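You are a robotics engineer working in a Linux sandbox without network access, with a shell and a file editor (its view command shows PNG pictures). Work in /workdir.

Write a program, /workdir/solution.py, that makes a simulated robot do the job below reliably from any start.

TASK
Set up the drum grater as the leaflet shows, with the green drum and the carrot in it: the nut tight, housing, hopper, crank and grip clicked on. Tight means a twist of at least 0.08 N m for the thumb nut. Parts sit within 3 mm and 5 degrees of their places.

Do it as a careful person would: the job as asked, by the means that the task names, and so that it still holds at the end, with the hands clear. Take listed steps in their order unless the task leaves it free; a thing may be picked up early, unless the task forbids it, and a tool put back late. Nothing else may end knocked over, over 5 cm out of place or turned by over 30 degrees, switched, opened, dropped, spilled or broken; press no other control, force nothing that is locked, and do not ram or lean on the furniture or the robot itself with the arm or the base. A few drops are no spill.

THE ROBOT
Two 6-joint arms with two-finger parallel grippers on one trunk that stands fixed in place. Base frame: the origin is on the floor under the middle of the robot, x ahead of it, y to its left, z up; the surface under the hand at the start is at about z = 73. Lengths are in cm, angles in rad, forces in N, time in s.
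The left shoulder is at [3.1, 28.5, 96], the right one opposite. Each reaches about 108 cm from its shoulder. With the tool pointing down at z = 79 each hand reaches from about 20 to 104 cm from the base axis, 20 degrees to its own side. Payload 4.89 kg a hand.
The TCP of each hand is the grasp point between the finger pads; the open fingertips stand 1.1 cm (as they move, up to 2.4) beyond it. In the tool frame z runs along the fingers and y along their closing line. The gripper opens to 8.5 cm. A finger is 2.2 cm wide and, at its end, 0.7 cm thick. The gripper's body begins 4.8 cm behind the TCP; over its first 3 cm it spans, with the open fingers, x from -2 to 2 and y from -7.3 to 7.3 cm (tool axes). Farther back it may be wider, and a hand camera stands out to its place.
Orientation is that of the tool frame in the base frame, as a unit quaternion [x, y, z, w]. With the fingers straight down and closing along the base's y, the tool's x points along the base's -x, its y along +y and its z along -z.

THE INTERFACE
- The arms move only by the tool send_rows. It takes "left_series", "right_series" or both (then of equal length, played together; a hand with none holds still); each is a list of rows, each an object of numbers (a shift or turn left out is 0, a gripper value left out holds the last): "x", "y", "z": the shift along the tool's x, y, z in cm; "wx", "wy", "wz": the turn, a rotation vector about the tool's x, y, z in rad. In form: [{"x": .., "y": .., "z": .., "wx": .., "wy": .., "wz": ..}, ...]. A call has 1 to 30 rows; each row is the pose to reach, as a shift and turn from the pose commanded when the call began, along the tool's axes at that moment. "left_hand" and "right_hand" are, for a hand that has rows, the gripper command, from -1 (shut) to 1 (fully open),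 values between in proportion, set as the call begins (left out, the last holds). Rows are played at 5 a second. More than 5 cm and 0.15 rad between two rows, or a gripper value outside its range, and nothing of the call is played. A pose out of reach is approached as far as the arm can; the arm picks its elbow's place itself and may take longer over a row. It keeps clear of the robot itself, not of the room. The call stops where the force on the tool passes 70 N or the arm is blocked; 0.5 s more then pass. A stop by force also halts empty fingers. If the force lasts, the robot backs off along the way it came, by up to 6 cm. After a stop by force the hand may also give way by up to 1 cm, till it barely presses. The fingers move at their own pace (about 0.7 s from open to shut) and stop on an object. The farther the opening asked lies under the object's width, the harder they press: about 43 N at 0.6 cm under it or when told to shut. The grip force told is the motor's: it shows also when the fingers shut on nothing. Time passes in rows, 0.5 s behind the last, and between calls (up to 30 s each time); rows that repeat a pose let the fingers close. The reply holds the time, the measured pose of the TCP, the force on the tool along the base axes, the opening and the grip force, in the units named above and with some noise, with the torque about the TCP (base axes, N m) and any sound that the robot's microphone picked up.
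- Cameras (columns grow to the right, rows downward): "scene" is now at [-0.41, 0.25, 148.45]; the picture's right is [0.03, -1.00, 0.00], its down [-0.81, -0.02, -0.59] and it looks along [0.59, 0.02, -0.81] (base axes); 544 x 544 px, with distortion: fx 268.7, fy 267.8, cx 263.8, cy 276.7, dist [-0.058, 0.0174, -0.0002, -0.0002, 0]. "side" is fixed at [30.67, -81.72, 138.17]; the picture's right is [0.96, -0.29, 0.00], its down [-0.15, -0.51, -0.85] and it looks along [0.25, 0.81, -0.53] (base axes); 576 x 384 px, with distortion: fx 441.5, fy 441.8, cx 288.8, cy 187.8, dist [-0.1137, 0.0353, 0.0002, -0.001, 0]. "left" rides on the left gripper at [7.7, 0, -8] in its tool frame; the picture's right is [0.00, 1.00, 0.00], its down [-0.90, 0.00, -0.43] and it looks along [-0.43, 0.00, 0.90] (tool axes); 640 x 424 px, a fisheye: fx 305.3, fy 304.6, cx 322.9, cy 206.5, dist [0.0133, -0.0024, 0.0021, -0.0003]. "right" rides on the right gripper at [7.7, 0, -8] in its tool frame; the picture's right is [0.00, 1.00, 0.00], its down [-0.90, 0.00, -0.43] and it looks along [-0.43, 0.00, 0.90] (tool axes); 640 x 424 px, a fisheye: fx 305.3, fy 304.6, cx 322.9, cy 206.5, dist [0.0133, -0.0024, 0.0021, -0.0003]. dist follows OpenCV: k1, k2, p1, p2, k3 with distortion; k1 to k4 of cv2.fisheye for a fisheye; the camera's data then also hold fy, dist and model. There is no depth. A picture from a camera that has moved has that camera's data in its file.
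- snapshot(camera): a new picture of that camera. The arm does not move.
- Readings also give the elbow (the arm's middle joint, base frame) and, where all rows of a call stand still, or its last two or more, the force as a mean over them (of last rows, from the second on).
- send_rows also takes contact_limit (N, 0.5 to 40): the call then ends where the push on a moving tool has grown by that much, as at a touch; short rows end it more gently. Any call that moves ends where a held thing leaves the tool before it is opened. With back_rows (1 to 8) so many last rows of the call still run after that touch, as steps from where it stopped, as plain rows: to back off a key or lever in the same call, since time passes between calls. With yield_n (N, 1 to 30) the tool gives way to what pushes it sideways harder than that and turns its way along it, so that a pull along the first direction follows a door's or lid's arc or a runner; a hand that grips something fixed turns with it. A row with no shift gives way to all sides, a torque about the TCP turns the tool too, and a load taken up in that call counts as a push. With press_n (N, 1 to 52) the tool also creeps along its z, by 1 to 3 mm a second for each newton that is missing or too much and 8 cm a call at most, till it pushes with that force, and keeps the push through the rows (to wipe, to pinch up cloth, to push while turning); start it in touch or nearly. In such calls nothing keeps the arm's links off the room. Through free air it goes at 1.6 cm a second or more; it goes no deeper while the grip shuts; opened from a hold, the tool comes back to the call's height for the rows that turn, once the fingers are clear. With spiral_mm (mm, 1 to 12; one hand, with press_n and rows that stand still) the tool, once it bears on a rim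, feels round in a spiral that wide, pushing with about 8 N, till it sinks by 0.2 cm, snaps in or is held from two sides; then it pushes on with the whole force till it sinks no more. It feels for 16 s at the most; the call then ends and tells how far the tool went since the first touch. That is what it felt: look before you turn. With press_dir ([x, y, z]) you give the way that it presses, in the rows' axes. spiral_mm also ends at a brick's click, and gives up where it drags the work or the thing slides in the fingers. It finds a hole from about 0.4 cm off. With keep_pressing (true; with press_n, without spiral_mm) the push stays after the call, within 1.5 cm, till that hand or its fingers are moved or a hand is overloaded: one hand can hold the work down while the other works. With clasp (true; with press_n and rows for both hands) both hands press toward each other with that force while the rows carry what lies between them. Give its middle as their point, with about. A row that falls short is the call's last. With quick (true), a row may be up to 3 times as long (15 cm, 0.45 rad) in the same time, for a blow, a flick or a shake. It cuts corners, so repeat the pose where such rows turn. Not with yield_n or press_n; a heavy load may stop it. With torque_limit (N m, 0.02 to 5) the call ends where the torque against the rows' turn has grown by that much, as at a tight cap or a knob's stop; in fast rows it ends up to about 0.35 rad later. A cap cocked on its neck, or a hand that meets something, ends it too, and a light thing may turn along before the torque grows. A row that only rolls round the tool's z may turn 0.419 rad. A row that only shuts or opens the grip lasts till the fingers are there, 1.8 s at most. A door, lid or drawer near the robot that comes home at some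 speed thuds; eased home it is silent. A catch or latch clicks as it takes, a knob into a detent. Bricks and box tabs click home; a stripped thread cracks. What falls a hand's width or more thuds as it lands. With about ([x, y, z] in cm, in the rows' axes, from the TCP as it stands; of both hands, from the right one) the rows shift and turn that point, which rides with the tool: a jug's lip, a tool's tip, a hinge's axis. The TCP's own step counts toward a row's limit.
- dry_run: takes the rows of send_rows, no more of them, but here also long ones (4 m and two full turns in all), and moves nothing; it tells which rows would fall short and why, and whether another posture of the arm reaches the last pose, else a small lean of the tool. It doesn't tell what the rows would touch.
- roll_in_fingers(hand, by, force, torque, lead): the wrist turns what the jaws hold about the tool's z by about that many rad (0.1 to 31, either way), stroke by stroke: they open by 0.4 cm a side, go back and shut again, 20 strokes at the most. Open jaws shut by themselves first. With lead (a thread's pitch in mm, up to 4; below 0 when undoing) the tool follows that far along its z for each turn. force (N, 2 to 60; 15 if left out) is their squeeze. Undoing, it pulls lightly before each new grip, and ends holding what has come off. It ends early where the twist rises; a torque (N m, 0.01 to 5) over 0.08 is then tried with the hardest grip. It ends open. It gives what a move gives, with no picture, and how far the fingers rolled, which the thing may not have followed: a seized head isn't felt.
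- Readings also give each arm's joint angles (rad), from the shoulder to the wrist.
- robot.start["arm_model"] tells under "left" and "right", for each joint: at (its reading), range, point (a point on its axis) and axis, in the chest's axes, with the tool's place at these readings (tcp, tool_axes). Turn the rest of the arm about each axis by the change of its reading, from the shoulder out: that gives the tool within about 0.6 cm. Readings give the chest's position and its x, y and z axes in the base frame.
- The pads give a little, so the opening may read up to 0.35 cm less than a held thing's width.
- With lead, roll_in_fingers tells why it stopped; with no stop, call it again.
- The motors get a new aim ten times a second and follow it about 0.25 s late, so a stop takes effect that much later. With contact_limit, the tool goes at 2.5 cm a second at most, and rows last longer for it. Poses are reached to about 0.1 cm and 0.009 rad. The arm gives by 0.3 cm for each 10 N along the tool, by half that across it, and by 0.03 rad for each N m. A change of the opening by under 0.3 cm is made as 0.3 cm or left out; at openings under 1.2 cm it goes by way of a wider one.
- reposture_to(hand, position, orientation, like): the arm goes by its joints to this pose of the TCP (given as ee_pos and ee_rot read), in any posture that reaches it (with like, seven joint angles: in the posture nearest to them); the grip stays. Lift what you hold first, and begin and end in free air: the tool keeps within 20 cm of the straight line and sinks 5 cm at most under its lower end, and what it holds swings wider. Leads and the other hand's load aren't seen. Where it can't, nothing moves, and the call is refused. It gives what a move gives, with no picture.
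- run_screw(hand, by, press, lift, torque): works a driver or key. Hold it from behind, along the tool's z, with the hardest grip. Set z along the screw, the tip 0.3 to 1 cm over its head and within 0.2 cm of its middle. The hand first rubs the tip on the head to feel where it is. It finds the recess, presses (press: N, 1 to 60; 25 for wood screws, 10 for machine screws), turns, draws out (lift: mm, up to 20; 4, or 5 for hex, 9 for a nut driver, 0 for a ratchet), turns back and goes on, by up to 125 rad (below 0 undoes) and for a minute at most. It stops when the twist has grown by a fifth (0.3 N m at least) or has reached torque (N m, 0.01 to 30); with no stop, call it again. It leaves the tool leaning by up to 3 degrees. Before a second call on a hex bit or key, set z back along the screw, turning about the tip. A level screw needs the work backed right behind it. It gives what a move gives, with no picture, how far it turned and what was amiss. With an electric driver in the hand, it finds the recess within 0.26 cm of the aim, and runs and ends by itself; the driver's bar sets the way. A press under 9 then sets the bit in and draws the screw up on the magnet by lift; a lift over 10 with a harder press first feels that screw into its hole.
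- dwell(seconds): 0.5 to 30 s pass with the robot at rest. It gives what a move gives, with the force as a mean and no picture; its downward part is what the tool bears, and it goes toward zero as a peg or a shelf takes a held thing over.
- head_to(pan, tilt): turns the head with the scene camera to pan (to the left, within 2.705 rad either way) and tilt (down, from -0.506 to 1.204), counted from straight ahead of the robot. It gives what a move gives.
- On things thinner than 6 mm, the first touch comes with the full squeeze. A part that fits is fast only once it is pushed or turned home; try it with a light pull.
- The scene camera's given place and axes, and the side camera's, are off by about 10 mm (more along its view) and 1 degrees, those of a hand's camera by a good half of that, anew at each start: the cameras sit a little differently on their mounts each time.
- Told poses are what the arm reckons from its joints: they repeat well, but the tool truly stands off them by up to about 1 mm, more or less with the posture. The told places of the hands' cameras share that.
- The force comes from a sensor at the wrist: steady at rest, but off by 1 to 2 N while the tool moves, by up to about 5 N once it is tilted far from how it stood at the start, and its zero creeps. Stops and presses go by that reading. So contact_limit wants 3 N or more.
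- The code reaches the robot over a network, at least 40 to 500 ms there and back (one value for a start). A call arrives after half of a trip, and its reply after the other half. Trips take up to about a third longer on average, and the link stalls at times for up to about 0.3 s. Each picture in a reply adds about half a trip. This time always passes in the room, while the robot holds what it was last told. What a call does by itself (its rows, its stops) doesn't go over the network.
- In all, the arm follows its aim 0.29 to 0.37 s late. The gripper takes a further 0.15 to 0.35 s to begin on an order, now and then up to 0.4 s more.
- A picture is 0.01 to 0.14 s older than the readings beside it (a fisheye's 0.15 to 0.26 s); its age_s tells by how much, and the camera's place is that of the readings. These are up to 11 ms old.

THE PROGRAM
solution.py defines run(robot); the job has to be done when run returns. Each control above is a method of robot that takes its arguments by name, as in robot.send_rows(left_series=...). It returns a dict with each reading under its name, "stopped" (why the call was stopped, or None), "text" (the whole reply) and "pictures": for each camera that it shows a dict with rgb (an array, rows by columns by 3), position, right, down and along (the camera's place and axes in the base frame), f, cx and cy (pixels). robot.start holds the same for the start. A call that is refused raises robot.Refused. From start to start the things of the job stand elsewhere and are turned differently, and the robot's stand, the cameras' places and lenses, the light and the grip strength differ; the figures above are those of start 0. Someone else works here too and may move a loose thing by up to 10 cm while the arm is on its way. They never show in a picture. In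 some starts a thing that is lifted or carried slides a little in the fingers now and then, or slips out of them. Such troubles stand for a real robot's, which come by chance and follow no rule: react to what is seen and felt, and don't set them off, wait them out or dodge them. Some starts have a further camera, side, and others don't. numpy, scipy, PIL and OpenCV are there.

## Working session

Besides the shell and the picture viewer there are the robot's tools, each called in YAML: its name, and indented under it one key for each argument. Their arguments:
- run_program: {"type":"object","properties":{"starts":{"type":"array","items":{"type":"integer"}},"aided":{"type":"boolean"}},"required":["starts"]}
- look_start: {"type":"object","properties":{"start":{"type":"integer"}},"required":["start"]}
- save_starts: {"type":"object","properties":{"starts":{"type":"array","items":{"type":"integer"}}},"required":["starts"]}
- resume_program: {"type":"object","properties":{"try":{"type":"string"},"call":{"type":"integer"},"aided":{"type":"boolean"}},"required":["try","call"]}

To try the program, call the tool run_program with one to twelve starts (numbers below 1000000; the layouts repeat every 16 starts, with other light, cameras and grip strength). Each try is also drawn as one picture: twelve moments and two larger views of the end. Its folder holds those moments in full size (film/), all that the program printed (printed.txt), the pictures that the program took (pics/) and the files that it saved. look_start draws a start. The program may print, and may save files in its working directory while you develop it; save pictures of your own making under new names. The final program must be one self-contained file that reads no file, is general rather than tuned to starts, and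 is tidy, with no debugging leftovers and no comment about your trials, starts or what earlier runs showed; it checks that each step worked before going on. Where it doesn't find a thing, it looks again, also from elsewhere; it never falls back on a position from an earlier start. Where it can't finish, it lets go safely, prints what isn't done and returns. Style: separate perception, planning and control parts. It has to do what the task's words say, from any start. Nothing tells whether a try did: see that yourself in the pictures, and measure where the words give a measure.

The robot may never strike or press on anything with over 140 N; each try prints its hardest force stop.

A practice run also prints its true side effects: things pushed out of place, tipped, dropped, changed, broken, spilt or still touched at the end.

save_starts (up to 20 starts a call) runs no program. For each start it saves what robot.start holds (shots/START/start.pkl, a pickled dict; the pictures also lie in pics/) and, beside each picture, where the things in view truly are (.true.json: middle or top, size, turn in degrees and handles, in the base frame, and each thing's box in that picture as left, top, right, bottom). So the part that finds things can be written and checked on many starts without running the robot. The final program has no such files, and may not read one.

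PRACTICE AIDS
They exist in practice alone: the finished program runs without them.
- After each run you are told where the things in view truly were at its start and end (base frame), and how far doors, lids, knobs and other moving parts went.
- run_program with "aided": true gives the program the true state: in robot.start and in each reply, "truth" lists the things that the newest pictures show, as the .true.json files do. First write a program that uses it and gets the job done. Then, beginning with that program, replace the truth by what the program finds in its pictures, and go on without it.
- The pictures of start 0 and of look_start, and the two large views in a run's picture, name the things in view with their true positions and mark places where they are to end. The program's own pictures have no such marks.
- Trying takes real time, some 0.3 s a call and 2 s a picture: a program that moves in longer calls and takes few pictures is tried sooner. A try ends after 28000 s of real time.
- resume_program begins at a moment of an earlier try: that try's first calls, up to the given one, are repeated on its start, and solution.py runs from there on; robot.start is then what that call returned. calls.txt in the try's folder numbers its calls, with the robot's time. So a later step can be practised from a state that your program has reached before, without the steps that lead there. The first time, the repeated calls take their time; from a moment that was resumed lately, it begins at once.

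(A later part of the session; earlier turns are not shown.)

```bash
cd /workdir; cat src/42_world.py src/12_parts.py; cat /tmp/exp_results.txt | tail -30
```

```text
TABLE_HEIGHT = 73.0
PARKED = {hand: pose(axes(-Z, -X), (42, 44 * side, 106)) for hand, side in zip(HANDS, (1, -1))}


class World:
    """What is known about where things are."""

    def __init__(self, start):
        self.arms = {hand: Arm(start, hand) for hand in HANDS}
        self.joints, self.tools, self.gaps = {}, {}, {}
        self.held = {hand: None for hand in HANDS}   # (name, the part's pose in the tool frame)
        self.steadying = False                       # whether the left hand holds the drum still in the housing
        self.poses = {}
        self.fitted = ['stand']
        self.balked = []                             # (hand, tool pose) that a hand has failed to reach or to grip at
        self.level = TABLE_HEIGHT + BOARD_THICK
        self.board = None                            # the stand's first pose, which tells where the board lies

    @property
    def stand(self):
        return self.poses['stand']

    def busy(self, hand):
        return bool(self.held[hand]) or hand == 'left' and self.steadying

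    def holder(self, name):
        return next((hand for hand, held in self.held.items() if held and held[0] == name), None)

    def posed(self, hold):
        """A copy of the world in which a hand has a hold."""
        world = copy.copy(self)
        world.joints = {**self.joints, hold.hand: self.arms[hold.hand].solve(hold.tool)[0]}
        world.gaps = {**self.gaps, hold.hand: hold.grasp.width}
        return world

    def off_board(self, points):
        """How far points lie outside the board's outline; below zero on the board."""
        return (np.abs(carry(inverse(self.board), points)[..., :2] - BOARD_MIDDLE) - BOARD_HALF).max(axis=-1)

    def off_plate(self, points):
        """The same for the stand's plate."""
        return (np.abs(carry(inverse(self.stand), points)[..., :2] - PLATE_MIDDLE) - PLATE_HALF).max(axis=-1)

    def ground(self, points):
        """The height of the board, the table or the robot's trunk under points."""
        if self.board is None:
            return np.full(points.shape[:-1], self.level + 10)
        height = self.level - BOARD_THICK * (self.off_board(points) > 0.25)
        return np.where(points[..., 0] < 20, 81.0, height)

    def levels(self, spot, reach):
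        """The heights on which a thing within reach of a spot may lie."""
        point = np.array([*spot, self.level])
        outside = self.off_board(point)
        return [self.level + rise for rise, near in ((0, outside < reach), (-BOARD_THICK, outside > -reach),
                                                     (PLATE_TOP, self.off_plate(point) < reach / 2)) if near]

    def things(self, without=()):
        """(shape, pose) of everything that is not in a hand."""
        return [(SHAPES[name.split(':')[0]], T) for name, T in self.poses.items() if name not in without]

    def vague(self):
        """The things whose form is known only roughly."""
        return [name for name in self.poses if ':' in name or name == 'pot']

    def blockers(self, *names):
        """(shape, pose) of the things whose form is known well enough to tell what they hide of some parts."""
        carried = [(SHAPES[held[0]], self.tools[hand] @ held[1]) for hand, held in self.held.items() if held and held[0] not in names]
        return self.things([*names, *self.vague()]) + carried

    def where(self, name):
        """The pose of a part, whether it lies somewhere or is in a hand."""
        hand = self.holder(name)
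        return self.tools[hand] @ self.held[hand][1] if hand else self.poses[name]

    def move(self, name, T):
        """Notes a new pose of a part; what is fitted to it goes along."""
        change = T @ inverse(self.poses[name])
        self.poses[name] = T
        for part in self.fitted[1:]:
            if SEATS[part].base == name:
                self.move(part, change @ self.poses[part])


def arm_balls(arm, q):
    """The tool's poses, and balls (centres, radii) that cover the arm up to the gripper, for rows of joint angles."""
    T, points = arm.forward(q)
    base, elbow, end, first, second = points.transpose(1, 0, 2)
    across, link = (first - end) / arm.aside, (second - first) / arm.wrist
    z = T[:, :3, 2]
    chains = [(base + 13.8 * across, elbow + 13.8 * across, 7, 6.2), (elbow, end, 9, 5.0),
              (end - 2 * across, first, 5, 4.2), (first - 2 * link, second, 5, 4.1),
              (second - 3.3 * z, second + 11.5 * z, 7, 4.05)]
    centres = np.stack([a + share * (b - a) for a, b, n, _ in chains for share in np.linspace(0, 1, n)], axis=1)
    return T, centres, np.concatenate([np.full(n, r) for _, _, n, r in chains])


def box_distance(points, boxes):
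    """How far points in the tool frame are from the nearest of some boxes; below zero inside one."""
    nearest = np.full(len(points), np.inf)
    for T, size in boxes:
        out = np.abs((points - T[:3, 3]) @ T[:3, :3]) - size
        nearest = np.minimum(nearest, np.linalg.norm(np.maximum(out, 0), axis=1) + np.minimum(out.max(axis=1), 0))
    return nearest


@functools.lru_cache(maxsize=None)
def gripper_corners(gap):
    return np.concatenate([carry(T, BOX_CORNERS * size) for T, size in gripper_boxes(gap)])


@functools.lru_cache(maxsize=None)
def gripper_skin(gap):
    lattice = np.array(list(itertools.product(np.linspace(-1, 1, 3), np.linspace(-1, 1, 3), np.linspace(-1, 1, 5))))
    return np.concatenate([carry(T, lattice * size) for T, size in gripper_boxes(gap)])


class Space:
    """The room that one arm has, with the other arm as it stands or, if that is empty and may make way, parked."""

    FAR = 4.0

    def __init__(self, world, hand, without=(), making_way=False):
        self.world, self.hand, self.arm = world, hand, world.arms[hand]
        second = other(hand)
        held, joints = world.held[second], world.joints[second]
        if making_way and not world.busy(second):
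            joints = world.arms[second].solve(PARKED[second])
        (T,), (self.balls,), self.radii = arm_balls(world.arms[second], joints)
        clouds = [carry(where, shape.skin) for shape, where in world.things(without)]
        clouds.append(carry(T, gripper_skin(round(world.gaps[second], 1))))
        if held and held[0] not in without:
            clouds.append(carry(T @ held[1], SHAPES[held[0]].skin))
        self.points = np.concatenate(clouds)
        self.tree = cKDTree(self.points)

    def clearance(self, q, gap, load=None):
        """The least distance to anything, for rows of joint angles; the arm's links count 1 cm less.

        A load is (name, pose in the tool frame)."""
        q = np.atleast_2d(q)
        room = np.full(len(q), -1.0)
        valid = np.nonzero(~np.isnan(q).any(axis=1))[0]
        if len(valid):
            room[valid] = self._clearance(q[valid], round(gap, 1), load)
        return room

    def _clearance(self, q, gap, load):
        T, centres, radii = arm_balls(self.arm, q)
        boxes, corners = gripper_boxes(gap), gripper_corners(gap)
        if load:
            skin = SHAPES[load[0]].skin
            carried = carry(load[1], skin[::1 + len(skin) // 150])
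            corners = np.concatenate([corners, carried])
        corners = corners @ T[:, :3, :3].transpose(0, 2, 1) + T[:, None, :3, 3]
        links = np.minimum(self.tree.query(centres, distance_upper_bound=12)[0], centres[..., 2] - self.world.ground(centres))
        room = np.minimum((corners[..., 2] - self.world.ground(corners)).min(axis=1), (links - radii).min(axis=1) - 1)
        rim = corners[:, ::3]
        room = np.minimum(room, self._between(centres, radii, self.balls, self.radii) - 2)
        room = np.minimum(room, self._between(rim, 0, self.balls, self.radii) - 1.5)
        room = np.minimum(room, self._between(rim, 0, centres[:, :19], radii[:19]) - 1)
        room = np.minimum(room, self._between(centres[:, 26:], radii[26:], centres[:, :14], radii[:14]) - 1)
        if load:
            room = np.minimum(room, self.tree.query(corners[:, -len(carried):], distance_upper_bound=self.FAR)[0].min(axis=1))
        for i in np.nonzero(room > 0)[0]:
            near = self.points[self.tree.query_ball_point(carry(T[i], -5.0 * Z), 15)]
            near = (near - T[i, :3, 3]) @ T[i, :3, :3]
            near = near[(np.abs(near[:, 1]) < 10) & (near[:, 2] < 5) & (np.abs(near[:, 0]) < np.where(near[:, 2] < -5.4, 12.5, 4.5))]
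            room[i] = min(room[i], box_distance(near, boxes).min(initial=2.5))
        return np.minimum(room, 2.5)

    def fingers_blocked(self, tools, gap):
        """A quick test that finds most of the tool poses in which a finger lies in something."""
        cores = np.array(list(itertools.product((-0.72, 0.72), (gap / 2 + 0.38, -gap / 2 - 0.38),
                                                fingertip(gap) - np.array([0.38, 1.4, 3.0]))))
        cores = cores @ tools[:, :3, :3].transpose(0, 2, 1) + tools[:, None, :3, 3]
        room = np.minimum(self.tree.query(cores, distance_upper_bound=1)[0], cores[..., 2] - self.world.ground(cores))
        return room.min(axis=1) < 0.42

    @staticmethod
    def _between(centres, radii, others, other_radii):
        gaps = np.linalg.norm(centres[:, :, None] - others[..., None, :, :], axis=3) - other_radii
        return (gaps.min(axis=2) - radii).min(axis=1)

    def along(self, ways, gap, load=None):
        """The least clearance along each of several ways (arrays of tool poses), and the joint angles at their starts."""
        ways = np.asarray(ways)
        q = self.arm.solve(ways).reshape(len(ways), -1, 6)
        steady = np.abs(np.diff(q, axis=1)).max(axis=(1, 2), initial=0) < 0.9
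        room = np.where(steady & ~np.isnan(q).any(axis=(1, 2)), np.inf, -1.0)
        for i in range(q.shape[1]):
            room[room > 0] = np.minimum(room[room > 0], self.clearance(q[room > 0, i], gap, load))
        return room, q[:, 0]


def strain(q):
    """How awkward postures are: a stretched elbow, a wrist near its singular line or its ends."""
    q = np.atleast_2d(q)
    return (3 * np.maximum(0, 0.7 - q[:, 2]) + 2 * np.maximum(0, 0.35 - np.abs(np.sin(q[:, 4])))
            + 0.6 * np.maximum(0, np.abs(q[:, 5]) - 2.2) + 0.3 * np.maximum(0, np.abs(q[:, 3] - 1.8) - 1.4))


def tightness(room):
    """The cost of moving with so little clearance."""
    return np.interp(room, (0.05, 0.2, 0.6), (2.0, 0.6, 0))


def joint_line(arm, a, b, fineness=1.0):
    """Joint angles from a (left out) to b, spaced as the arm's rows may be."""
    count = max(1, int(np.ceil(np.abs(b - a).max() / 0.16 * fineness)))
    while True:
        q = a + np.linspace(0, 1, count + 1)[:, None] * (b - a)
        T = arm.forward(q)[0]
        steps = np.array([apart(A, B) for A, B in zip(T, T[1:])]).max(axis=0) / [4.4, 0.135] * fineness
        if steps.max() <= 1:
            return q[1:]
        count = max(count + 1, int(count * steps.max()))


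def plan_path(space, start, goal, gap, load, margin):
    """Postures that lead from start to goal (straight lines in joint space between them), or None."""
    arm = space.arm
    ends = space.clearance([start, goal], gap, load)
    end_points = arm.forward([start, goal])[0][:, :3, 3]

    def free(a, b):
        q = joint_line(arm, a, b, 2.5)
        away = np.linalg.norm(arm.forward(q)[0][:, None, :3, 3] - end_points, axis=2)
        needed = np.minimum(margin, (ends - 0.1 + 0.2 * away).min(axis=1))
        return all((space.clearance(q[k::3], gap, load) >= needed[k::3]).all() for k in range(min(3, len(q))))

    def ways_out(q):
        T = arm.forward(q)[0][0]
        out = [arm.solve(shift(0, 0, up) @ T @ shift(0, 0, -back))[0]
               for up, back in ((6, 0), (0, 6), (12, 0), (8, 7), (20, 0))]
        return [q] + [o for o in out if not np.isnan(o).any() and free(q, o)]

    if free(start, goal):
        return [goal]
    firsts, lasts = ways_out(start), ways_out(goal)
    pairs = sorted(itertools.product(firsts, lasts), key=lambda p: np.linalg.norm(np.diff([start, *p, goal], axis=0), axis=1).sum())
    for a, b in pairs[1:]:
        if free(a, b):
            return [a, b, goal]
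    chain = grow_trees(arm, [[start, q] for q in firsts], [[goal, q] for q in lasts], free)
    path = []
    while chain and len(chain) > 1:
        chain = chain[next((k for k in range(len(chain) - 1, 1, -1) if free(chain[0], chain[k])), 1):]
        path.append(chain[0])
    return path or None


def grow_trees(arm, forward, backward, free):
    """Grows chains of postures from both ends by random free steps until two meet; gives the joined chain, or None."""
    random, trees = np.random.default_rng(0), (forward, backward)
    weights = np.array([1, 1, 0.8, 0.4, 0.4, 0.25])
    start, goal = forward[0][0], backward[0][0]

    def nearest(tree, q):
        return min(tree, key=lambda chain: np.linalg.norm(weights * (chain[-1] - q)))

    for n, spread in enumerate(np.linspace(0.1, 0.5, 900)):
        aim = start + random.uniform() * (goal - start) + random.normal(0, spread, 6) / np.sqrt(weights)
        aim[1] -= 0.5 * spread
        chain = nearest(trees[n % 2], aim)
        q = chain[-1] + (aim - chain[-1]) * min(1, 0.35 / np.linalg.norm(weights * (aim - chain[-1])))
        if q[4] > 0.25 and np.allclose(arm.solve(arm.forward(q)[0])[0], q, atol=1e-3) and free(chain[-1], q):
            trees[n % 2].append(chain + [q])
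            meeting = nearest(trees[1 - n % 2], q)
            if free(q, meeting[-1]):
                return (chain + [q] + meeting[::-1])[::-1 if n % 2 else 1]
    return None


def roomiest_way(space, tool, gap, load):
    """The pose a few cm from a cramped one that the tool best moves straight to."""
    ways = np.array([[shift(d * direction) @ tool for d in (1, 2, 3, 4)] for direction in sphere(50) if direction[2] > -0.1])
    room = space.clearance(space.arm.solve(ways), gap, load).reshape(len(ways), -1)
    return ways[room.sum(axis=1).argmax(), -1]


def lifting_way(world, name):
    """The direction in which a loose part is taken off its place: straight up, unless something hangs over it."""
    skin = carry(world.poses[name], SHAPES[name].skin)
    tree = cKDTree(np.concatenate([carry(T, shape.skin) for shape, T in world.things([name])]))

    def cost(way):
        room = tree.query(skin[::1 + len(skin) // 400] + np.arange(1, 4.5, 0.5)[:, None, None] * way, distance_upper_bound=1)[0].min()
        return tightness(room - 0.1) + 0.5 * (1 - way[2])

    return min([Z] + [-slanted(heading * DEG, slant * DEG) for slant in (30, 55, 75) for heading in range(0, 360, 45)], key=cost)


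def camera_at(point, direction, distance, roll=0.0):
    """The tool pose whose camera looks at a point along a direction, with the tool as upright as it can be."""
    along = unit(direction)
    heading = along - Z * along[2]
    camera = pose(axes(along, np.cross(unit(heading) + Z, along)), point - along * distance)
    return camera @ turn(Z * roll) @ inverse(MOUNT)


def slanted(heading, slant):
    """The downward direction that leans by a slant toward a heading."""
    return np.array([np.cos(heading) * np.sin(slant), np.sin(heading) * np.sin(slant), -np.cos(slant)])


RED, GREEN, YELLOW, ORANGE, BLACK, WOOD, PALE, CUT, ANY = range(9)


def block(a, b, bottom, top, colour, at=None):
    return Solid([(0, 0, bottom), (a, b, bottom), (a, b, top), (0, 0, top)], colour, at)


def sleeve(inner, outer, bottom, top, colour, at=None):
    return Solid([(*inner, bottom), (*outer, bottom), (*outer, top), (*inner, top), (*inner, bottom)], colour, at)


def drum_shape(colour):
    return Shape([
        sleeve((2.41,), (2.88,), 0, 1.2, colour),
        Solid([(0, 8.1), (2.5, 8.1), (2.5, 1.2), (2.59, 1.2), (2.59, 8.18), (0, 8.18)], ANY),
        Solid([(0, 8.18), (2.56, 8.18), (2.53, 8.7), (2.38, 8.8), (0.73, 8.8), (0.73, 10.6), (0, 10.6)], colour),
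        block(0.5, 0.5, 10.6, 11.66, colour),
        Solid([(0, 11.66), (0.37, 11.66), (0.37, 12.68), (0.25, 12.8), (0, 12.8)], ANY, sides=16)], 0.25, 4)


def stand_shape():
    arc = np.linspace(0, np.pi / 2, 4)
    plate = ([(0, 0, 0.23)] + [(8.48 + 0.47 * np.sin(a), 4.99 + 0.47 * np.sin(a), 0.7 - 0.47 * np.cos(a)) for a in arc]
             + [(8.48 + 0.47 * np.cos(a), 4.99 + 0.47 * np.cos(a), 1.15 + 0.47 * np.sin(a)) for a in arc] + [(0, 0, 1.62)])
    return Shape([
        Solid(plate, RED, shift(-4.48, 0, 0)),
        sleeve((3.3,), (3.65,), 1.62, 1.95, RED, shift(-7.48, 0, 0)),
        block(1.39, 1.29, 1.62, 6.97, RED),
        Solid([(0, 0, 6.97), (1.2, 0.79, 6.97), (1.2, 0.79, 8.58), (1.02, 0.61, 8.9), (0, 0, 8.9)], ANY)], 0.4)


ROUND = 24   # a turned part looks the same after any turn; this many of them are tried
SHAPES = {
    'stand': stand_shape(),
    'bowl': Shape([Solid([(0, 0), (3.09, 0), (3.67, 1.9), (4.5, 4.0), (4.22, 4.0), (2.79, 0.42), (0, 0.42)],
                         PALE, sides=48)], 0.4, ROUND),
    'housing': Shape([
        Solid([(2.7, -4.0), (3.02, -4.0), (3.02, 4.47), (1.24, 4.47), (1.24, 3.65), (2.7, 3.65), (2.7, -4.0)],
              RED, pose(axes(X, Y))),
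        sleeve((1.7, 1.7), (1.98, 1.98), 2.15, 8.24, RED),
        sleeve((1.4, 0.98), (1.83, 1.4), -5.22, -2.7, RED, shift(0.48, 0, 0))], 0.3),
    'drum': drum_shape(GREEN),
    'spare drum': drum_shape(YELLOW),
    'bush': Shape([Solid([(0.79, 0), (1.15, 0), (1.15, 0.82), (1.59, 0.82), (1.59, 1.59), (0.79, 1.59), (0.79, 0)],
                         PALE)], 0.2, ROUND),
    'crank': Shape([
        sleeve((0.55, 0.55), (0.98, 0.98), 0, 1.19, PALE),
        block(3.1, 0.49, 0, 0.7, PALE, shift(4.08, 0, 0)),
        Solid([(0, 0.7), (0.37, 0.7), (0.37, 2.58), (0.25, 2.78), (0, 2.78)], PALE, shift(6.4, 0, 0), 16)], 0.2),
    'nut': Shape([Solid([(0, 1.2), (0.4, 1.2), (0.4, 0), (1.36, 0), (1.42, 0.22), (1.42, 0.93), (1.3, 1.56),
                         (0, 1.75)], RED)], 0.2, ROUND),
    'grip': Shape([Solid([(0, 2.2), (0.45, 2.2), (0.54, 0), (0.83, 0), (1.03, 0.3), (1.02, 1.8), (1.1, 2.88),
                          (0.69, 3.52), (0, 3.52)], BLACK)], 0.2, ROUND),
    'hopper': Shape([Solid([(2.14, 2.14, 0), (2.34, 2.34, 0), (2.34, 2.34, 1.3), (2.9, 2.9, 3.57), (2.64, 2.64, 3.57),
                            (1.74, 1.74, 1.2), (2.14, 2.14, 1.2), (2.14, 2.14, 0)], PALE)], 0.3, 4),
    'carrot': Shape([Solid([(0, 0), (1.37, 0), (1.42, 0.28), (1.42, 3.3), (1.37, 3.58), (0, 3.58)],
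                           [CUT, ORANGE, ORANGE, ORANGE, CUT])], 0.25, ROUND),
    'pusher': Shape([
        block(1.59, 1.59, 0, 6.1, WOOD),
        Solid([(0, 6.1), (0.8, 6.1), (0.8, 6.4), (1.25, 6.8), (1.31, 7.2), (1.32, 7.7), (1.18, 8.1), (0.76, 8.36),
               (0, 8.43)], WOOD, sides=24)], 0.3, 4),
    'drum rack': Shape([block(3.0, 0.45, 0, 2.5, WOOD, shift(0, y, 0)) for y in (2.7, 6.8)]),
    'crank rack': Shape([block(4.2, 0.4, 0, 0.8, WOOD, shift(3.1, 0, 0))]),
    'pot': Shape([Solid([(0, 0), (13, 0), (13, 14), (16.3, 14), (16.3, 18), (13, 20), (3.7, 24.5), (0, 24.5)], ANY)], 1.5),
    'leaflet': Shape([block(21, 14.85, -0.1, 0.1, ANY, shift(0, 0, 0.6) @ turn(X * 60 * DEG) @ shift(0, 14.85, 0))], 1.0),
    'unexplored': Shape([block(25, 16, 0, 25, ANY)], 1.5),
}

# The things behind the board: the outline that each is known by, and how far along the board its side of the table is.
BYSTANDERS = {'leaflet': (SHAPES['leaflet'], -24),
              'pot': (Shape([Solid([(0, 0), (11.7, 0), (12.15, 0.6), (12.15, 18.6), (0, 18.6)], ANY, sides=64)], 0.8, ROUND), 48)}

HOUSING_ON_STAND = shift(-0.48, 0, 12.2)
SHAPES['stand with housing'] = Shape(SHAPES['stand'].solids + [s.moved(HOUSING_ON_STAND) for s in SHAPES['housing'].solids], 0.35)

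# The directions in a part that can point upward while it lies at rest, the usual ones first.
RESTS = {
    'stand': [Z],
    'bowl': [Z, -Z],
    'housing': [unit([0, 1, -0.123]), unit([0, -1, -0.123]), X, -X, Z, -Z],
    'drum': [X, unit([1, 1, 0]), Z], 'spare drum': [X, Z],
    'bush': [Z, -Z, X],
    'crank': [Z, unit([-0.08, 1, 0]), unit([-0.08, -1, 0]), unit([0.27, 0, -1])],
    'nut': [Z, -Z, X],
    'grip': [unit([1, 0, 0.03]), Z, -Z],
    'hopper': [Z, -Z, unit([1, 0, 0.155])],
    'carrot': [Z, X, -Z],
    'pusher': [Z, X],
}
RESTING_ON = {'drum': 1.1, 'spare drum': 1.1, 'crank': 0.8}   # how far their racks hold them off the board

BOARD_MIDDLE, BOARD_HALF, BOARD_THICK = np.array([-5.0, -4.5]), np.array([43.0, 18.0]), 1.2   # in the stand's frame
PLATE_MIDDLE, PLATE_HALF, PLATE_TOP = np.array([-4.48, 0]), np.array([8.95, 5.46]), 1.62
WIDEST = 8.5


def fingertip(gap):
    """How far the fingertips stand beyond the TCP at this opening."""
    return float(np.sqrt(5.715 ** 2 - (gap / 2 - 0.49) ** 2) - 3.27)


@functools.lru_cache(maxsize=None)
def gripper_boxes(gap):
    """The gripper at an opening, as boxes (pose, half sizes) in the tool frame; the pads come first."""
    half, tip = gap / 2, fingertip(gap)

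    def box(x, y, z):
        return shift(np.mean([x, y, z], axis=1)), np.ptp([x, y, z], axis=1) / 2

    def link(width, thick, a, b):
        a, b = np.array([0, *a]), np.array([0, *b])
        return pose(axes(b - a, X), (a + b) / 2), np.array([width, thick, np.linalg.norm(b - a) / 2 + 0.6 * thick])

    knee = (5.4 + 0.31 * half, -5.8 - 0.56 * half)
    finger = [box((-1.1, 1.1), (half, half + 0.75), (tip - 3.8, tip)),
              box((-0.95, 0.95), (half + 0.7, half + 1.35), (tip - 3.8, tip - 0.5)),
              link(1.95, 0.65, (1.27, -7.5), (half + 0.8, tip - 4.3)),
              link(1.4, 0.85, knee, (half + 2.3, tip - 4.5))]
    mirror = turn(Z * np.pi)
    return [b for T, size in finger for b in ((T, size), (mirror @ T, size))] + [
        box((-1.5, 1.5), (-2.3, 2.3), (-7.5, -4.7)),
        box((-1.9, 1.9), (-7.3, 7.3), (-9.7, -7.2)),
        box((-3.4, 3.4), (-3.4, 3.4), (-14, -9.7)),
        box((-5.7, -3), (-1.7, 1.7), (-11.6, -7.9)),
        box((3.5, 7), (-1, 1), (-12.4, -10)),
        box((6.3, 9.9), (-1.9, 1.9), (-11.4, -8))]


@functools.lru_cache(maxsize=None)
def gripper_shape(gap):
    return Shape([block(a, b, -c, c, ANY, T) for T, (a, b, c) in gripper_boxes(gap)], 3.0)


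BOX_CORNERS = np.array(list(itertools.product((-1, 1), repeat=3)), float)
{} stop False released [-0.04 -0.04  9.8 ] -> mid [-0.09 -0.24  4.2 ] top [-0.09 -0.25  5.99] q 0.63
{'dx': 0.03, 'dy': 0.03, 'tx': 0.01, 'ty': -0.15} stop False released [-0.04 -0.04  9.8 ] -> mid [-0.03 -0.25  4.34] top [-0.04 -0.27  6.13] q 0.59
{'dx': -0.02, 'dy': 0.0, 'tx': -0.2, 'ty': -0.29} stop False released [-0.01 -0.03  9.79] -> mid [0.03 0.24 4.11] top [0.02 0.28 5.9 ] q 0.62
{'dx': 0.0, 'dy': 0.0, 'tx': 0.11, 'ty': -0.18} stop False released [-0.02 -0.02  9.79] -> mid [0.03 0.26 4.14] top [0.02 0.28 5.93] q 0.58
{'dx': 0.0, 'dy': -0.0, 'tx': -0.3, 'ty': 0.11} stop False released [-0.04 -0.04  9.8 ] -> mid [-0.09 -0.26  4.19] top [-0.09 -0.25  5.98] q 0.60
{'roll': 45, 'open': 3.3, 'dz': 0.2, 'dx': 0.03, 'dy': 0.03} stop False released [ 0.11 -0.01 10.04] -> mid [0.04 0.24 4.18] top [0.03 0.27 5.97] q 0.62
{'roll': 45, 'open': 3.3, 'dz': 0.2, 'dx': 0.03, 'dy': 0.1, 'ty': 0.6} stop False released [ 0.06  0.07 10.  ] -> mid [-0.15 -0.21  4.17] top [-0.14 -0.24  5.96] q 0.71
{'dx': 0.18, 'dy': 0.03, 'open': 3.3} stop False released [ 0.17 -0.02  9.77] -> mid [0.01 0.24 4.19] top [0.01 0.27 5.98] q 0.66
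{'dx': 0.03, 'dy': 0.22, 'open': 3.3} stop False released [-0.03  0.18  9.77] -> mid [-0.07  0.22  4.19] top [-0.07  0.27  5.98] q 0.63
{'dx': 0.03, 'dy': -0.16, 'open': 3.3, 'ty': 0.5} stop False released [ 0.04 -0.23  9.84] -> mid [ 0.06 -0.2   4.12] top [ 0.06 -0.22  5.91] q 0.69
{'dx': 0.03, 'dy': 0.03, 'ty': 1.5, 'open': 3.3} stop False released [ 0.01 -0.03  9.83] -> mid [-0.23 -0.2   4.14] top [-0.23 -0.22  5.93] q 0.73
{'dx': 0.03, 'dy': 0.2, 'ty': 1.2} stop False released [0.01 0.18 9.77] -> mid [-0.2  -0.24  4.18] top [-0.21 -0.25  5.97] q 0.67
{'dx': 0.03, 'dy': -0.12, 'ty': -1.2} stop False released [ 0.02 -0.12  9.78] -> mid [0.14 0.23 4.13] top [0.13 0.27 5.92] q 0.55
{'dx': 0.03, 'dy': -0.12, 'ty': 1.2} stop False released [ 0.03 -0.16  9.76] -> mid [-0.   -0.26  4.26] top [-0.01 -0.28  6.05] q 0.59
{'dx': 0.03, 'dy': 0.2, 'ty': -1.2} stop False released [-0.    0.12  9.79] -> mid [-0.07  0.26  4.13] top [-0.07  0.28  5.92] q 0.60
{'dx': 0.03, 'dy': 0.03, 'ty': -1.2} stop False released [ 0.01 -0.03  9.8 ] -> mid [-0.1  -0.26  4.21] top [-0.1  -0.26  6.  ] q 0.62
{'dx': 0.03, 'dy': 0.03, 'ty': 1.5, 'open': 3.3, 'nudges': 2} stop False released [ 0.01 -0.03  9.83] -> mid [-0.23 -0.2   4.14] top [-0.23 -0.22  5.93] q 0.73
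   nudge None touch True z 0.10 f0 [0.1 0.6 1.2] f1 [0.7 0.2 0.2] moved [ 0.29 -0.03 -0.01] -> mid [-0.1  -0.2   4.05] top [-0.1  -0.23  5.84] q 0.83 popped False
   nudge None touch True z 0.05 f0 [ 0.2 -0.4  0.4] f1 [-0.6 -0.4 -0.4] moved [0.09 0.   0.01] -> mid [-0.03 -0.2   4.03] top [-0.03 -0.22  5.82] q 0.85 popped False
{'dx': 0.03, 'dy': 0.03, 'ty': 1.5, 'open': 3.3, 'nudges': 3, 'ygain': 1.2} stop False released [ 0.01 -0.03  9.83] -> mid [-0.24 -0.19  4.1 ] top [-0.23 -0.21  5.89] q 0.73
   nudge None touch True z 0.07 f0 [0.4 0.5 3. ] f1 [ 0.2 -0.   1.1] moved [ 0.25  0.29 -0.01] -> mid [ 0.01 -0.2   4.08] top [ 0.01 -0.22  5.87] q 0.83 popped False
   nudge None touch True z 0.01 f0 [0.6 0.7 2.7] f1 [ 0.6 -0.2  2.3] moved [-0.01  0.29 -0.  ] -> mid [ 0.02 -0.21  4.08] top [ 0.02 -0.23  5.87] q 0.86 popped False
   nudge None touch True z 0.03 f0 [0.4 0.  2.1] f1 [0.1 0.6 2.5] moved [-0.01  0.19 -0.04] -> mid [-0.   -0.2   4.04] top [-0.   -0.22  5.83] q 0.83 popped False
```

```bash
cd /workdir; cat dev/sub.py; cat dev/lib.py; cat dev/run_dev.py; ls runs/*/ck_pusher.pkl | wc -l; ls -d runs/* | tail -50 | tr '\n' ' '
```

```text
def sub(p,*pairs):
    p='/workdir/'+p; s=open(p).read()
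    for a,b in pairs:
        assert a in s,(p,a)
        s=s.replace(a,b)
    open(p,'w').write(s)
def between(p,a,b,new):
    p='/workdir/'+p; s=open(p).read(); i=s.index(a); j=s.index(b,i) if b else len(s)
    open(p,'w').write(s[:i]+new+s[j:])
import glob,pickle,sys,json,time,os
for _f in sorted(glob.glob('/workdir/src/[0-9]*.py')):
    if _f.split('/')[-1][:2]<=os.environ.get('UPTO','99'): exec(compile(open(_f).read(),_f,'exec'))
from PIL import Image
np.set_printoptions(precision=3,suppress=True,linewidth=200)
def overlay(view,items,sz=380,pad=12,centre=None,half=None):
    tr=[Trace(s,T,view,3) for s,T in items]
    px=np.concatenate([t.pixels for t in tr])
    if centre is None:
        if len(px)==0: return np.zeros((sz,sz,3),np.uint8)
        centre=(px.min(0)+px.max(0))/2; half=(px.max(0)-px.min(0)).max()/2+pad
    k=sz/(2*half)
    M=np.array([[k,0,sz/2-k*centre[0]],[0,k,sz/2-k*centre[1]]])
    im=cv2.warpAffine(view.rgb,M,(sz,sz),flags=cv2.INTER_CUBIC)
    for t in tr:
        g,f=t.match(1.0)
        for p,q in zip(t.pixels@M[:,:2].T+M[:,2],f):
            cv2.circle(im,(int(p[0]*16),int(p[1]*16)),18,(0,255,0) if q>.25 else (0,90,255),-1,cv2.LINE_AA,4)
    return im[::-1,::-1].copy()
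def sheet(ims,path,cols=5):
    h,w=ims[0].shape[:2]; rows=-(-len(ims)//cols)
    W=np.zeros((rows*h,cols*w,3),np.uint8)
    for i,m in enumerate(ims): W[i//cols*h:i//cols*h+h,i%cols*w:i%cols*w+w]=m
    Image.fromarray(W).save(path)


# ---- development harness
import pickle,time,os,sys,traceback
from PIL import Image
np.set_printoptions(precision=3,suppress=True,linewidth=200)
LOG=open('log.txt','w'); _print=print; IMS=[]
def print(*a):
    LOG.write(' '.join(f'{x:.3f}' if isinstance(x,float) else str(x) for x in a)+'\n'); LOG.flush()
def overlay(view,items,sz=240,pad=20):
    tr=[Trace(s,T,view,3,b) for s,T,b in items]
    px=np.concatenate([t.pixels for t in tr])
    if len(px)==0: return np.zeros((sz,sz,3),np.uint8)
    centre=(px.min(0)+px.max(0))/2; half=(px.max(0)-px.min(0)).max()/2+pad
    k=sz/(2*half); M=np.array([[k,0,sz/2-k*centre[0]],[0,k,sz/2-k*centre[1]]])
    im=cv2.warpAffine(view.rgb,M,(sz,sz),flags=cv2.INTER_CUBIC)
    for t in tr:
        g,f=t.match(1.0)
        for p,q in zip(t.pixels@M[:,:2].T+M[:,2],f):
            cv2.circle(im,(int(p[0]*16),int(p[1]*16)),14,(0,255,0) if q>.25 else (0,90,255),-1,cv2.LINE_AA,4)
    return im[::-1,::-1].copy()
class Proxy:
    def __init__(s,robot): s.r=robot; s.n=0; s.start=robot.start; s.Refused=robot.Refused; s.raw=[]
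    def __getattr__(s,k):
        f=getattr(s.r,k)
        def call(**kw):
            if time.time()-T0>CAP: raise TimeoutError('cap')
            r=f(**kw); s.n+=1
            if k=='snapshot':
                s.raw.append((s.n,kw['camera'],r['pictures'][kw['camera']],W.gaps.get(kw['camera']))); print(f'  #{s.n} pic',kw['camera']); r.get('heard') and print('  # heard in snapshot',r['heard']); return r
            h='right' if ('right_series' in kw or kw.get('hand')=='right') else 'left'
            opts={a:(np.round(b,2) if not isinstance(b,(str,bool)) else b) for a,b in kw.items() if 'series' not in a}
            R=W.stand[:3,:3] if 'stand' in W.poses else np.eye(3)
            rows=len(kw.get(h+'_series',[]))
            known={'t','stopped','text','pictures','chest position','chest axes','head pan, tilt','truth'}
            extra={a:b for a,b in r.items() if a not in known and not a.startswith(('left','right','stopped'))}
            print(f'  #{s.n} t{r["t"]:.0f} {k if k!="send_rows" else ""} {h[0]}{rows}',' '.join(f'{a}={b}' for a,b in opts.items()),'F',np.round(np.array(r[h+'_force'])@R,1),'M',np.round(np.array(r[h+'_wrist_torque'])@R,2),'gap',r[h+'_finger_gap'],'P',carry(inverse(W.board),np.array(r[h+'_ee_pos'])).round(2) if (len(opts) or rows==4) and 'stand' in W.poses else '',('LF %s %s LP %s'%(np.round(np.array(r['left_force'])@R,1),np.round(np.array(r['left_wrist_torque'])@R,2),carry(inverse(W.board),np.array(r['left_ee_pos'])).round(2))) if W.steadying and (len(opts) or 'left_series' in kw and h=='right') else '',(r['stopped'] or '').replace('the force on the tool changed by as much as was asked','TOUCH').split('; the commanded')[0],extra or '')
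            if os.path.exists('/workdir/dev/TEXT') and ('spiral_mm' in opts or k!='send_rows'): print('     ',[l for l in r['text'].split('\n') if not l.startswith(('left','right','chest','head','t:'))])
            return r
        return call
def hook(cls,name,after):
    f=getattr(cls,name)
    def g(self,*a,**k):
        before={n:W.where(n) for n in list(W.poses)+[h[0] for h in W.held.values() if h]}
        r=f(self,*a,**k); after(r,before,*a,**k); return r
    setattr(cls,name,g)
def show(label,name,views,before,q=None,pic=True):
    T=W.where(name); B=nearest_twin(name,before[name],T) if name in before else T; R=W.stand[:3,:3]
    d=offset(B,T,SHAPES[name].centre); bl=in_the_way(W.blockers(name),views,T[:3,3],SHAPES[name].radius+3)
    print(f' {label} {name} im{len(IMS)} q','%.2f'%(quality(SHAPES[name],T,views,bl) if q is None else q),'moved',(d[:3]@R).round(2),(d[3:]@R/DEG).round(1),'at',carry(inverse(W.board),T[:3,3]).round(2))
    for v in views if pic else []:
        im=overlay(v,[(SHAPES[name],T,bl)]); cv2.putText(im,f'{len(IMS)} {label} {name}',(3,14),0,.5,(255,255,0),1,cv2.LINE_AA); IMS.append(im)
hook(Scout,'examine',lambda r,b,hand,name:show('examine',name,r,b))
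hook(Scout,'confirm',lambda r,b,name,views:show('confirm',name,views[-1:],b))
hook(Scout,'follow_held',lambda r,b,hand,views:show('held' if r else 'SLID',W.held[hand][0],views,b))
_fs=Scout.fit_slid
def fs(self,hand,views):
    r=_fs(self,hand,views); CUR['views']=views; u=self.fit_unslid(hand,views); d=offset(self.gripped[hand],inverse(W.tools[hand])@r[1],carry(inverse(self.gripped[hand]),Z*1.5))
    print(' fit_slid',len(views),'views unslid %.2f slid %.2f'%(u[0],r[0]),'by',d[:3].round(2),(d[3:]/DEG).round(0),'gap',W.gaps[hand]); return r
Scout.fit_slid=fs
hook(Scout,'find_held',lambda r,b,hand:show('FOUND' if r else 'NOTFOUND',W.held[hand][0],CUR['views'],b))
hook(Scout,'measure_fitted',lambda r,b,name,views,sh,tu,*a:show('fitted' if sh!=0.3 else 'seated',name,views[-1:] if sh!=0.3 else views,b,r,pic=sh==0.3 or name==CUR.get('base')))
hook(Scout,'measure_stand',lambda r,b,views:show('stand','stand',views[-1:],b,r,pic=CUR.get('base')=='stand'))
hook(Scout,'seated',lambda r,b,name,views:print(' SEATED',name,r,np.round(SEATS[name].miss(W,W.poses[name])*np.array([1,1,1/DEG]),2) if name in W.poses else 'lost'))
hook(Fitter,'advance',lambda r,b,hand,name,beyond:print(' advanced',name,'short',JOB.fitter.short_of(name)))
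hook(Fitter,'slide_in',lambda r,b,hand,name:print(' slid in',name,r,'short',JOB.fitter.short_of(name)))
hook(Fitter,'push_harder',lambda r,b,hand,name,most:print(' CLICK',name,r,'grip force',JOB.body.reading['left_grasp_force'],JOB.body.reading['right_grasp_force']))
hook(Fitter,'press_home',lambda r,b,name:print(' PRESSED HOME',name,r))
hook(Fitter,'squeeze_grip',lambda r,b:print(' SQUEEZED',r))
hook(Fitter,'screw_on',lambda r,b,hold,begun:print(' SCREWED',r,'short',JOB.fitter.short_of('nut')))
hook(Handler,'hand_over',lambda r,b,giver:print(' HANDED OVER by',giver,r))
hook(Scout,'hunt',lambda r,b,name:print(' HUNTED',name,carry(inverse(W.board),W.poses[name][:3,3]),W.poses[name][2,:3]))
hook(Scout,'review',lambda r,b,name,views:r and print(' REVIEW moved'))
hook(Handler,'pick',lambda r,b,name,hold,views:print(' picked',name,hold.hand,'tilt',hold.grasp.tilt,'w',hold.grasp.width,'open',hold.opening))
CUR={}; CAP=6000
def finish(proxy,body):
    pickle.dump(dict(raw=proxy.raw,mounts={h:m.error for h,m in body.mounts.items()}),open('raw.pkl','wb'))
    for k in range(0,len(IMS),40):
        ims=IMS[k:k+40]; S=np.zeros((240*-(-len(ims)//8),1920,3),np.uint8)
        for i,m in enumerate(ims): S[i//8*240:i//8*240+240,i%8*240:i%8*240+240]=m
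        Image.fromarray(S).save(f'ov{k//40}.png')
def world_state(w): return dict(w.__dict__,arms={h:a.__dict__ for h,a in w.arms.items()})
def checkpoint(tag,proxy,body):
    print(f'== {tag} after call {proxy.n} real {time.time()-T0:.0f} cpu {time.process_time():.0f}')
    pickle.dump(dict(world=world_state(W),mounts={h:m.error for h,m in body.mounts.items()},n=proxy.n),open(f'ck_{tag}.pkl','wb'))
def restore(path,proxy):
    D=pickle.load(open(path,'rb')); w=World.__new__(World); w.__dict__.update(D['world']); arms={}
    for h,d in w.arms.items(): arms[h]=Arm.__new__(Arm); arms[h].__dict__.update(d)
    w.arms=arms; w.__dict__.setdefault('balked',[])
    if 'board' not in w.__dict__:
        w.board=w.stand; w.level=w.board[2,3]; w.fitted=['stand','bowl','housing','drum']; w.poses['drum']=w.where('drum'); w.held['left']=None; w.steadying=True
    job=Job(proxy,w); proxy.n=D['n']
    for h in HANDS: job.body.mounts[h].error=D['mounts'][h]
    return job
_step=Job.step
def step(self,name):
    CUR['base']=SEATS[name].base; checkpoint(name,self.body.robot,self.body); _step(self,name)
Job.step=step
_init=Job.__init__
def init(self,robot,world=None):
    global W,JOB
    _init(self,robot,world); W=self.world; JOB=self
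Job.__init__=init
_run=run
def run(robot):
    global T0
    proxy=Proxy(robot); T0=time.time()
    try:
        if not TODO: _run(proxy)
        else:
            job=restore(RESUME,proxy) if RESUME else Job(proxy)
            if not RESUME: job.prepare()
            for name in TODO: job.step(name)
        checkpoint('end',proxy,JOB.body)
    except Exception:
        print(traceback.format_exc()); _print(traceback.format_exc()[-400:])
    finally:
        finish(proxy,JOB.body); _print('real',round(time.time()-T0),'cpu',round(time.process_time()))
31
runs/023_start10 runs/023_start9 runs/024_start27 runs/024_start28 runs/025_start30 runs/025_start31 runs/025_start35 runs/025_start70 runs/026_start20 runs/026_start25 runs/026_start33 runs/026_start34 runs/027_start101 runs/027_start36 runs/027_start39 runs/027_start40 runs/028_start117 runs/028_start41 runs/028_start42 runs/028_start43 runs/029_start44 runs/029_start45 runs/029_start46 runs/029_start47 runs/029_start48 runs/029_start49 runs/030_start50 runs/030_start51 runs/030_start52 runs/030_start55 runs/030_start56 runs/030_start57 runs/031_start47 runs/032_start47 runs/033_start47 runs/034_start47 runs/035_start47 runs/036_start47 runs/037_start47 runs/038_start47 runs/039_start47 runs/040_start47 runs/041_start47 runs/042_start47 runs/043_start47 runs/044_start47 runs/045_start47 runs/046_start47 runs/047_start47 runs/048_start47 
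```

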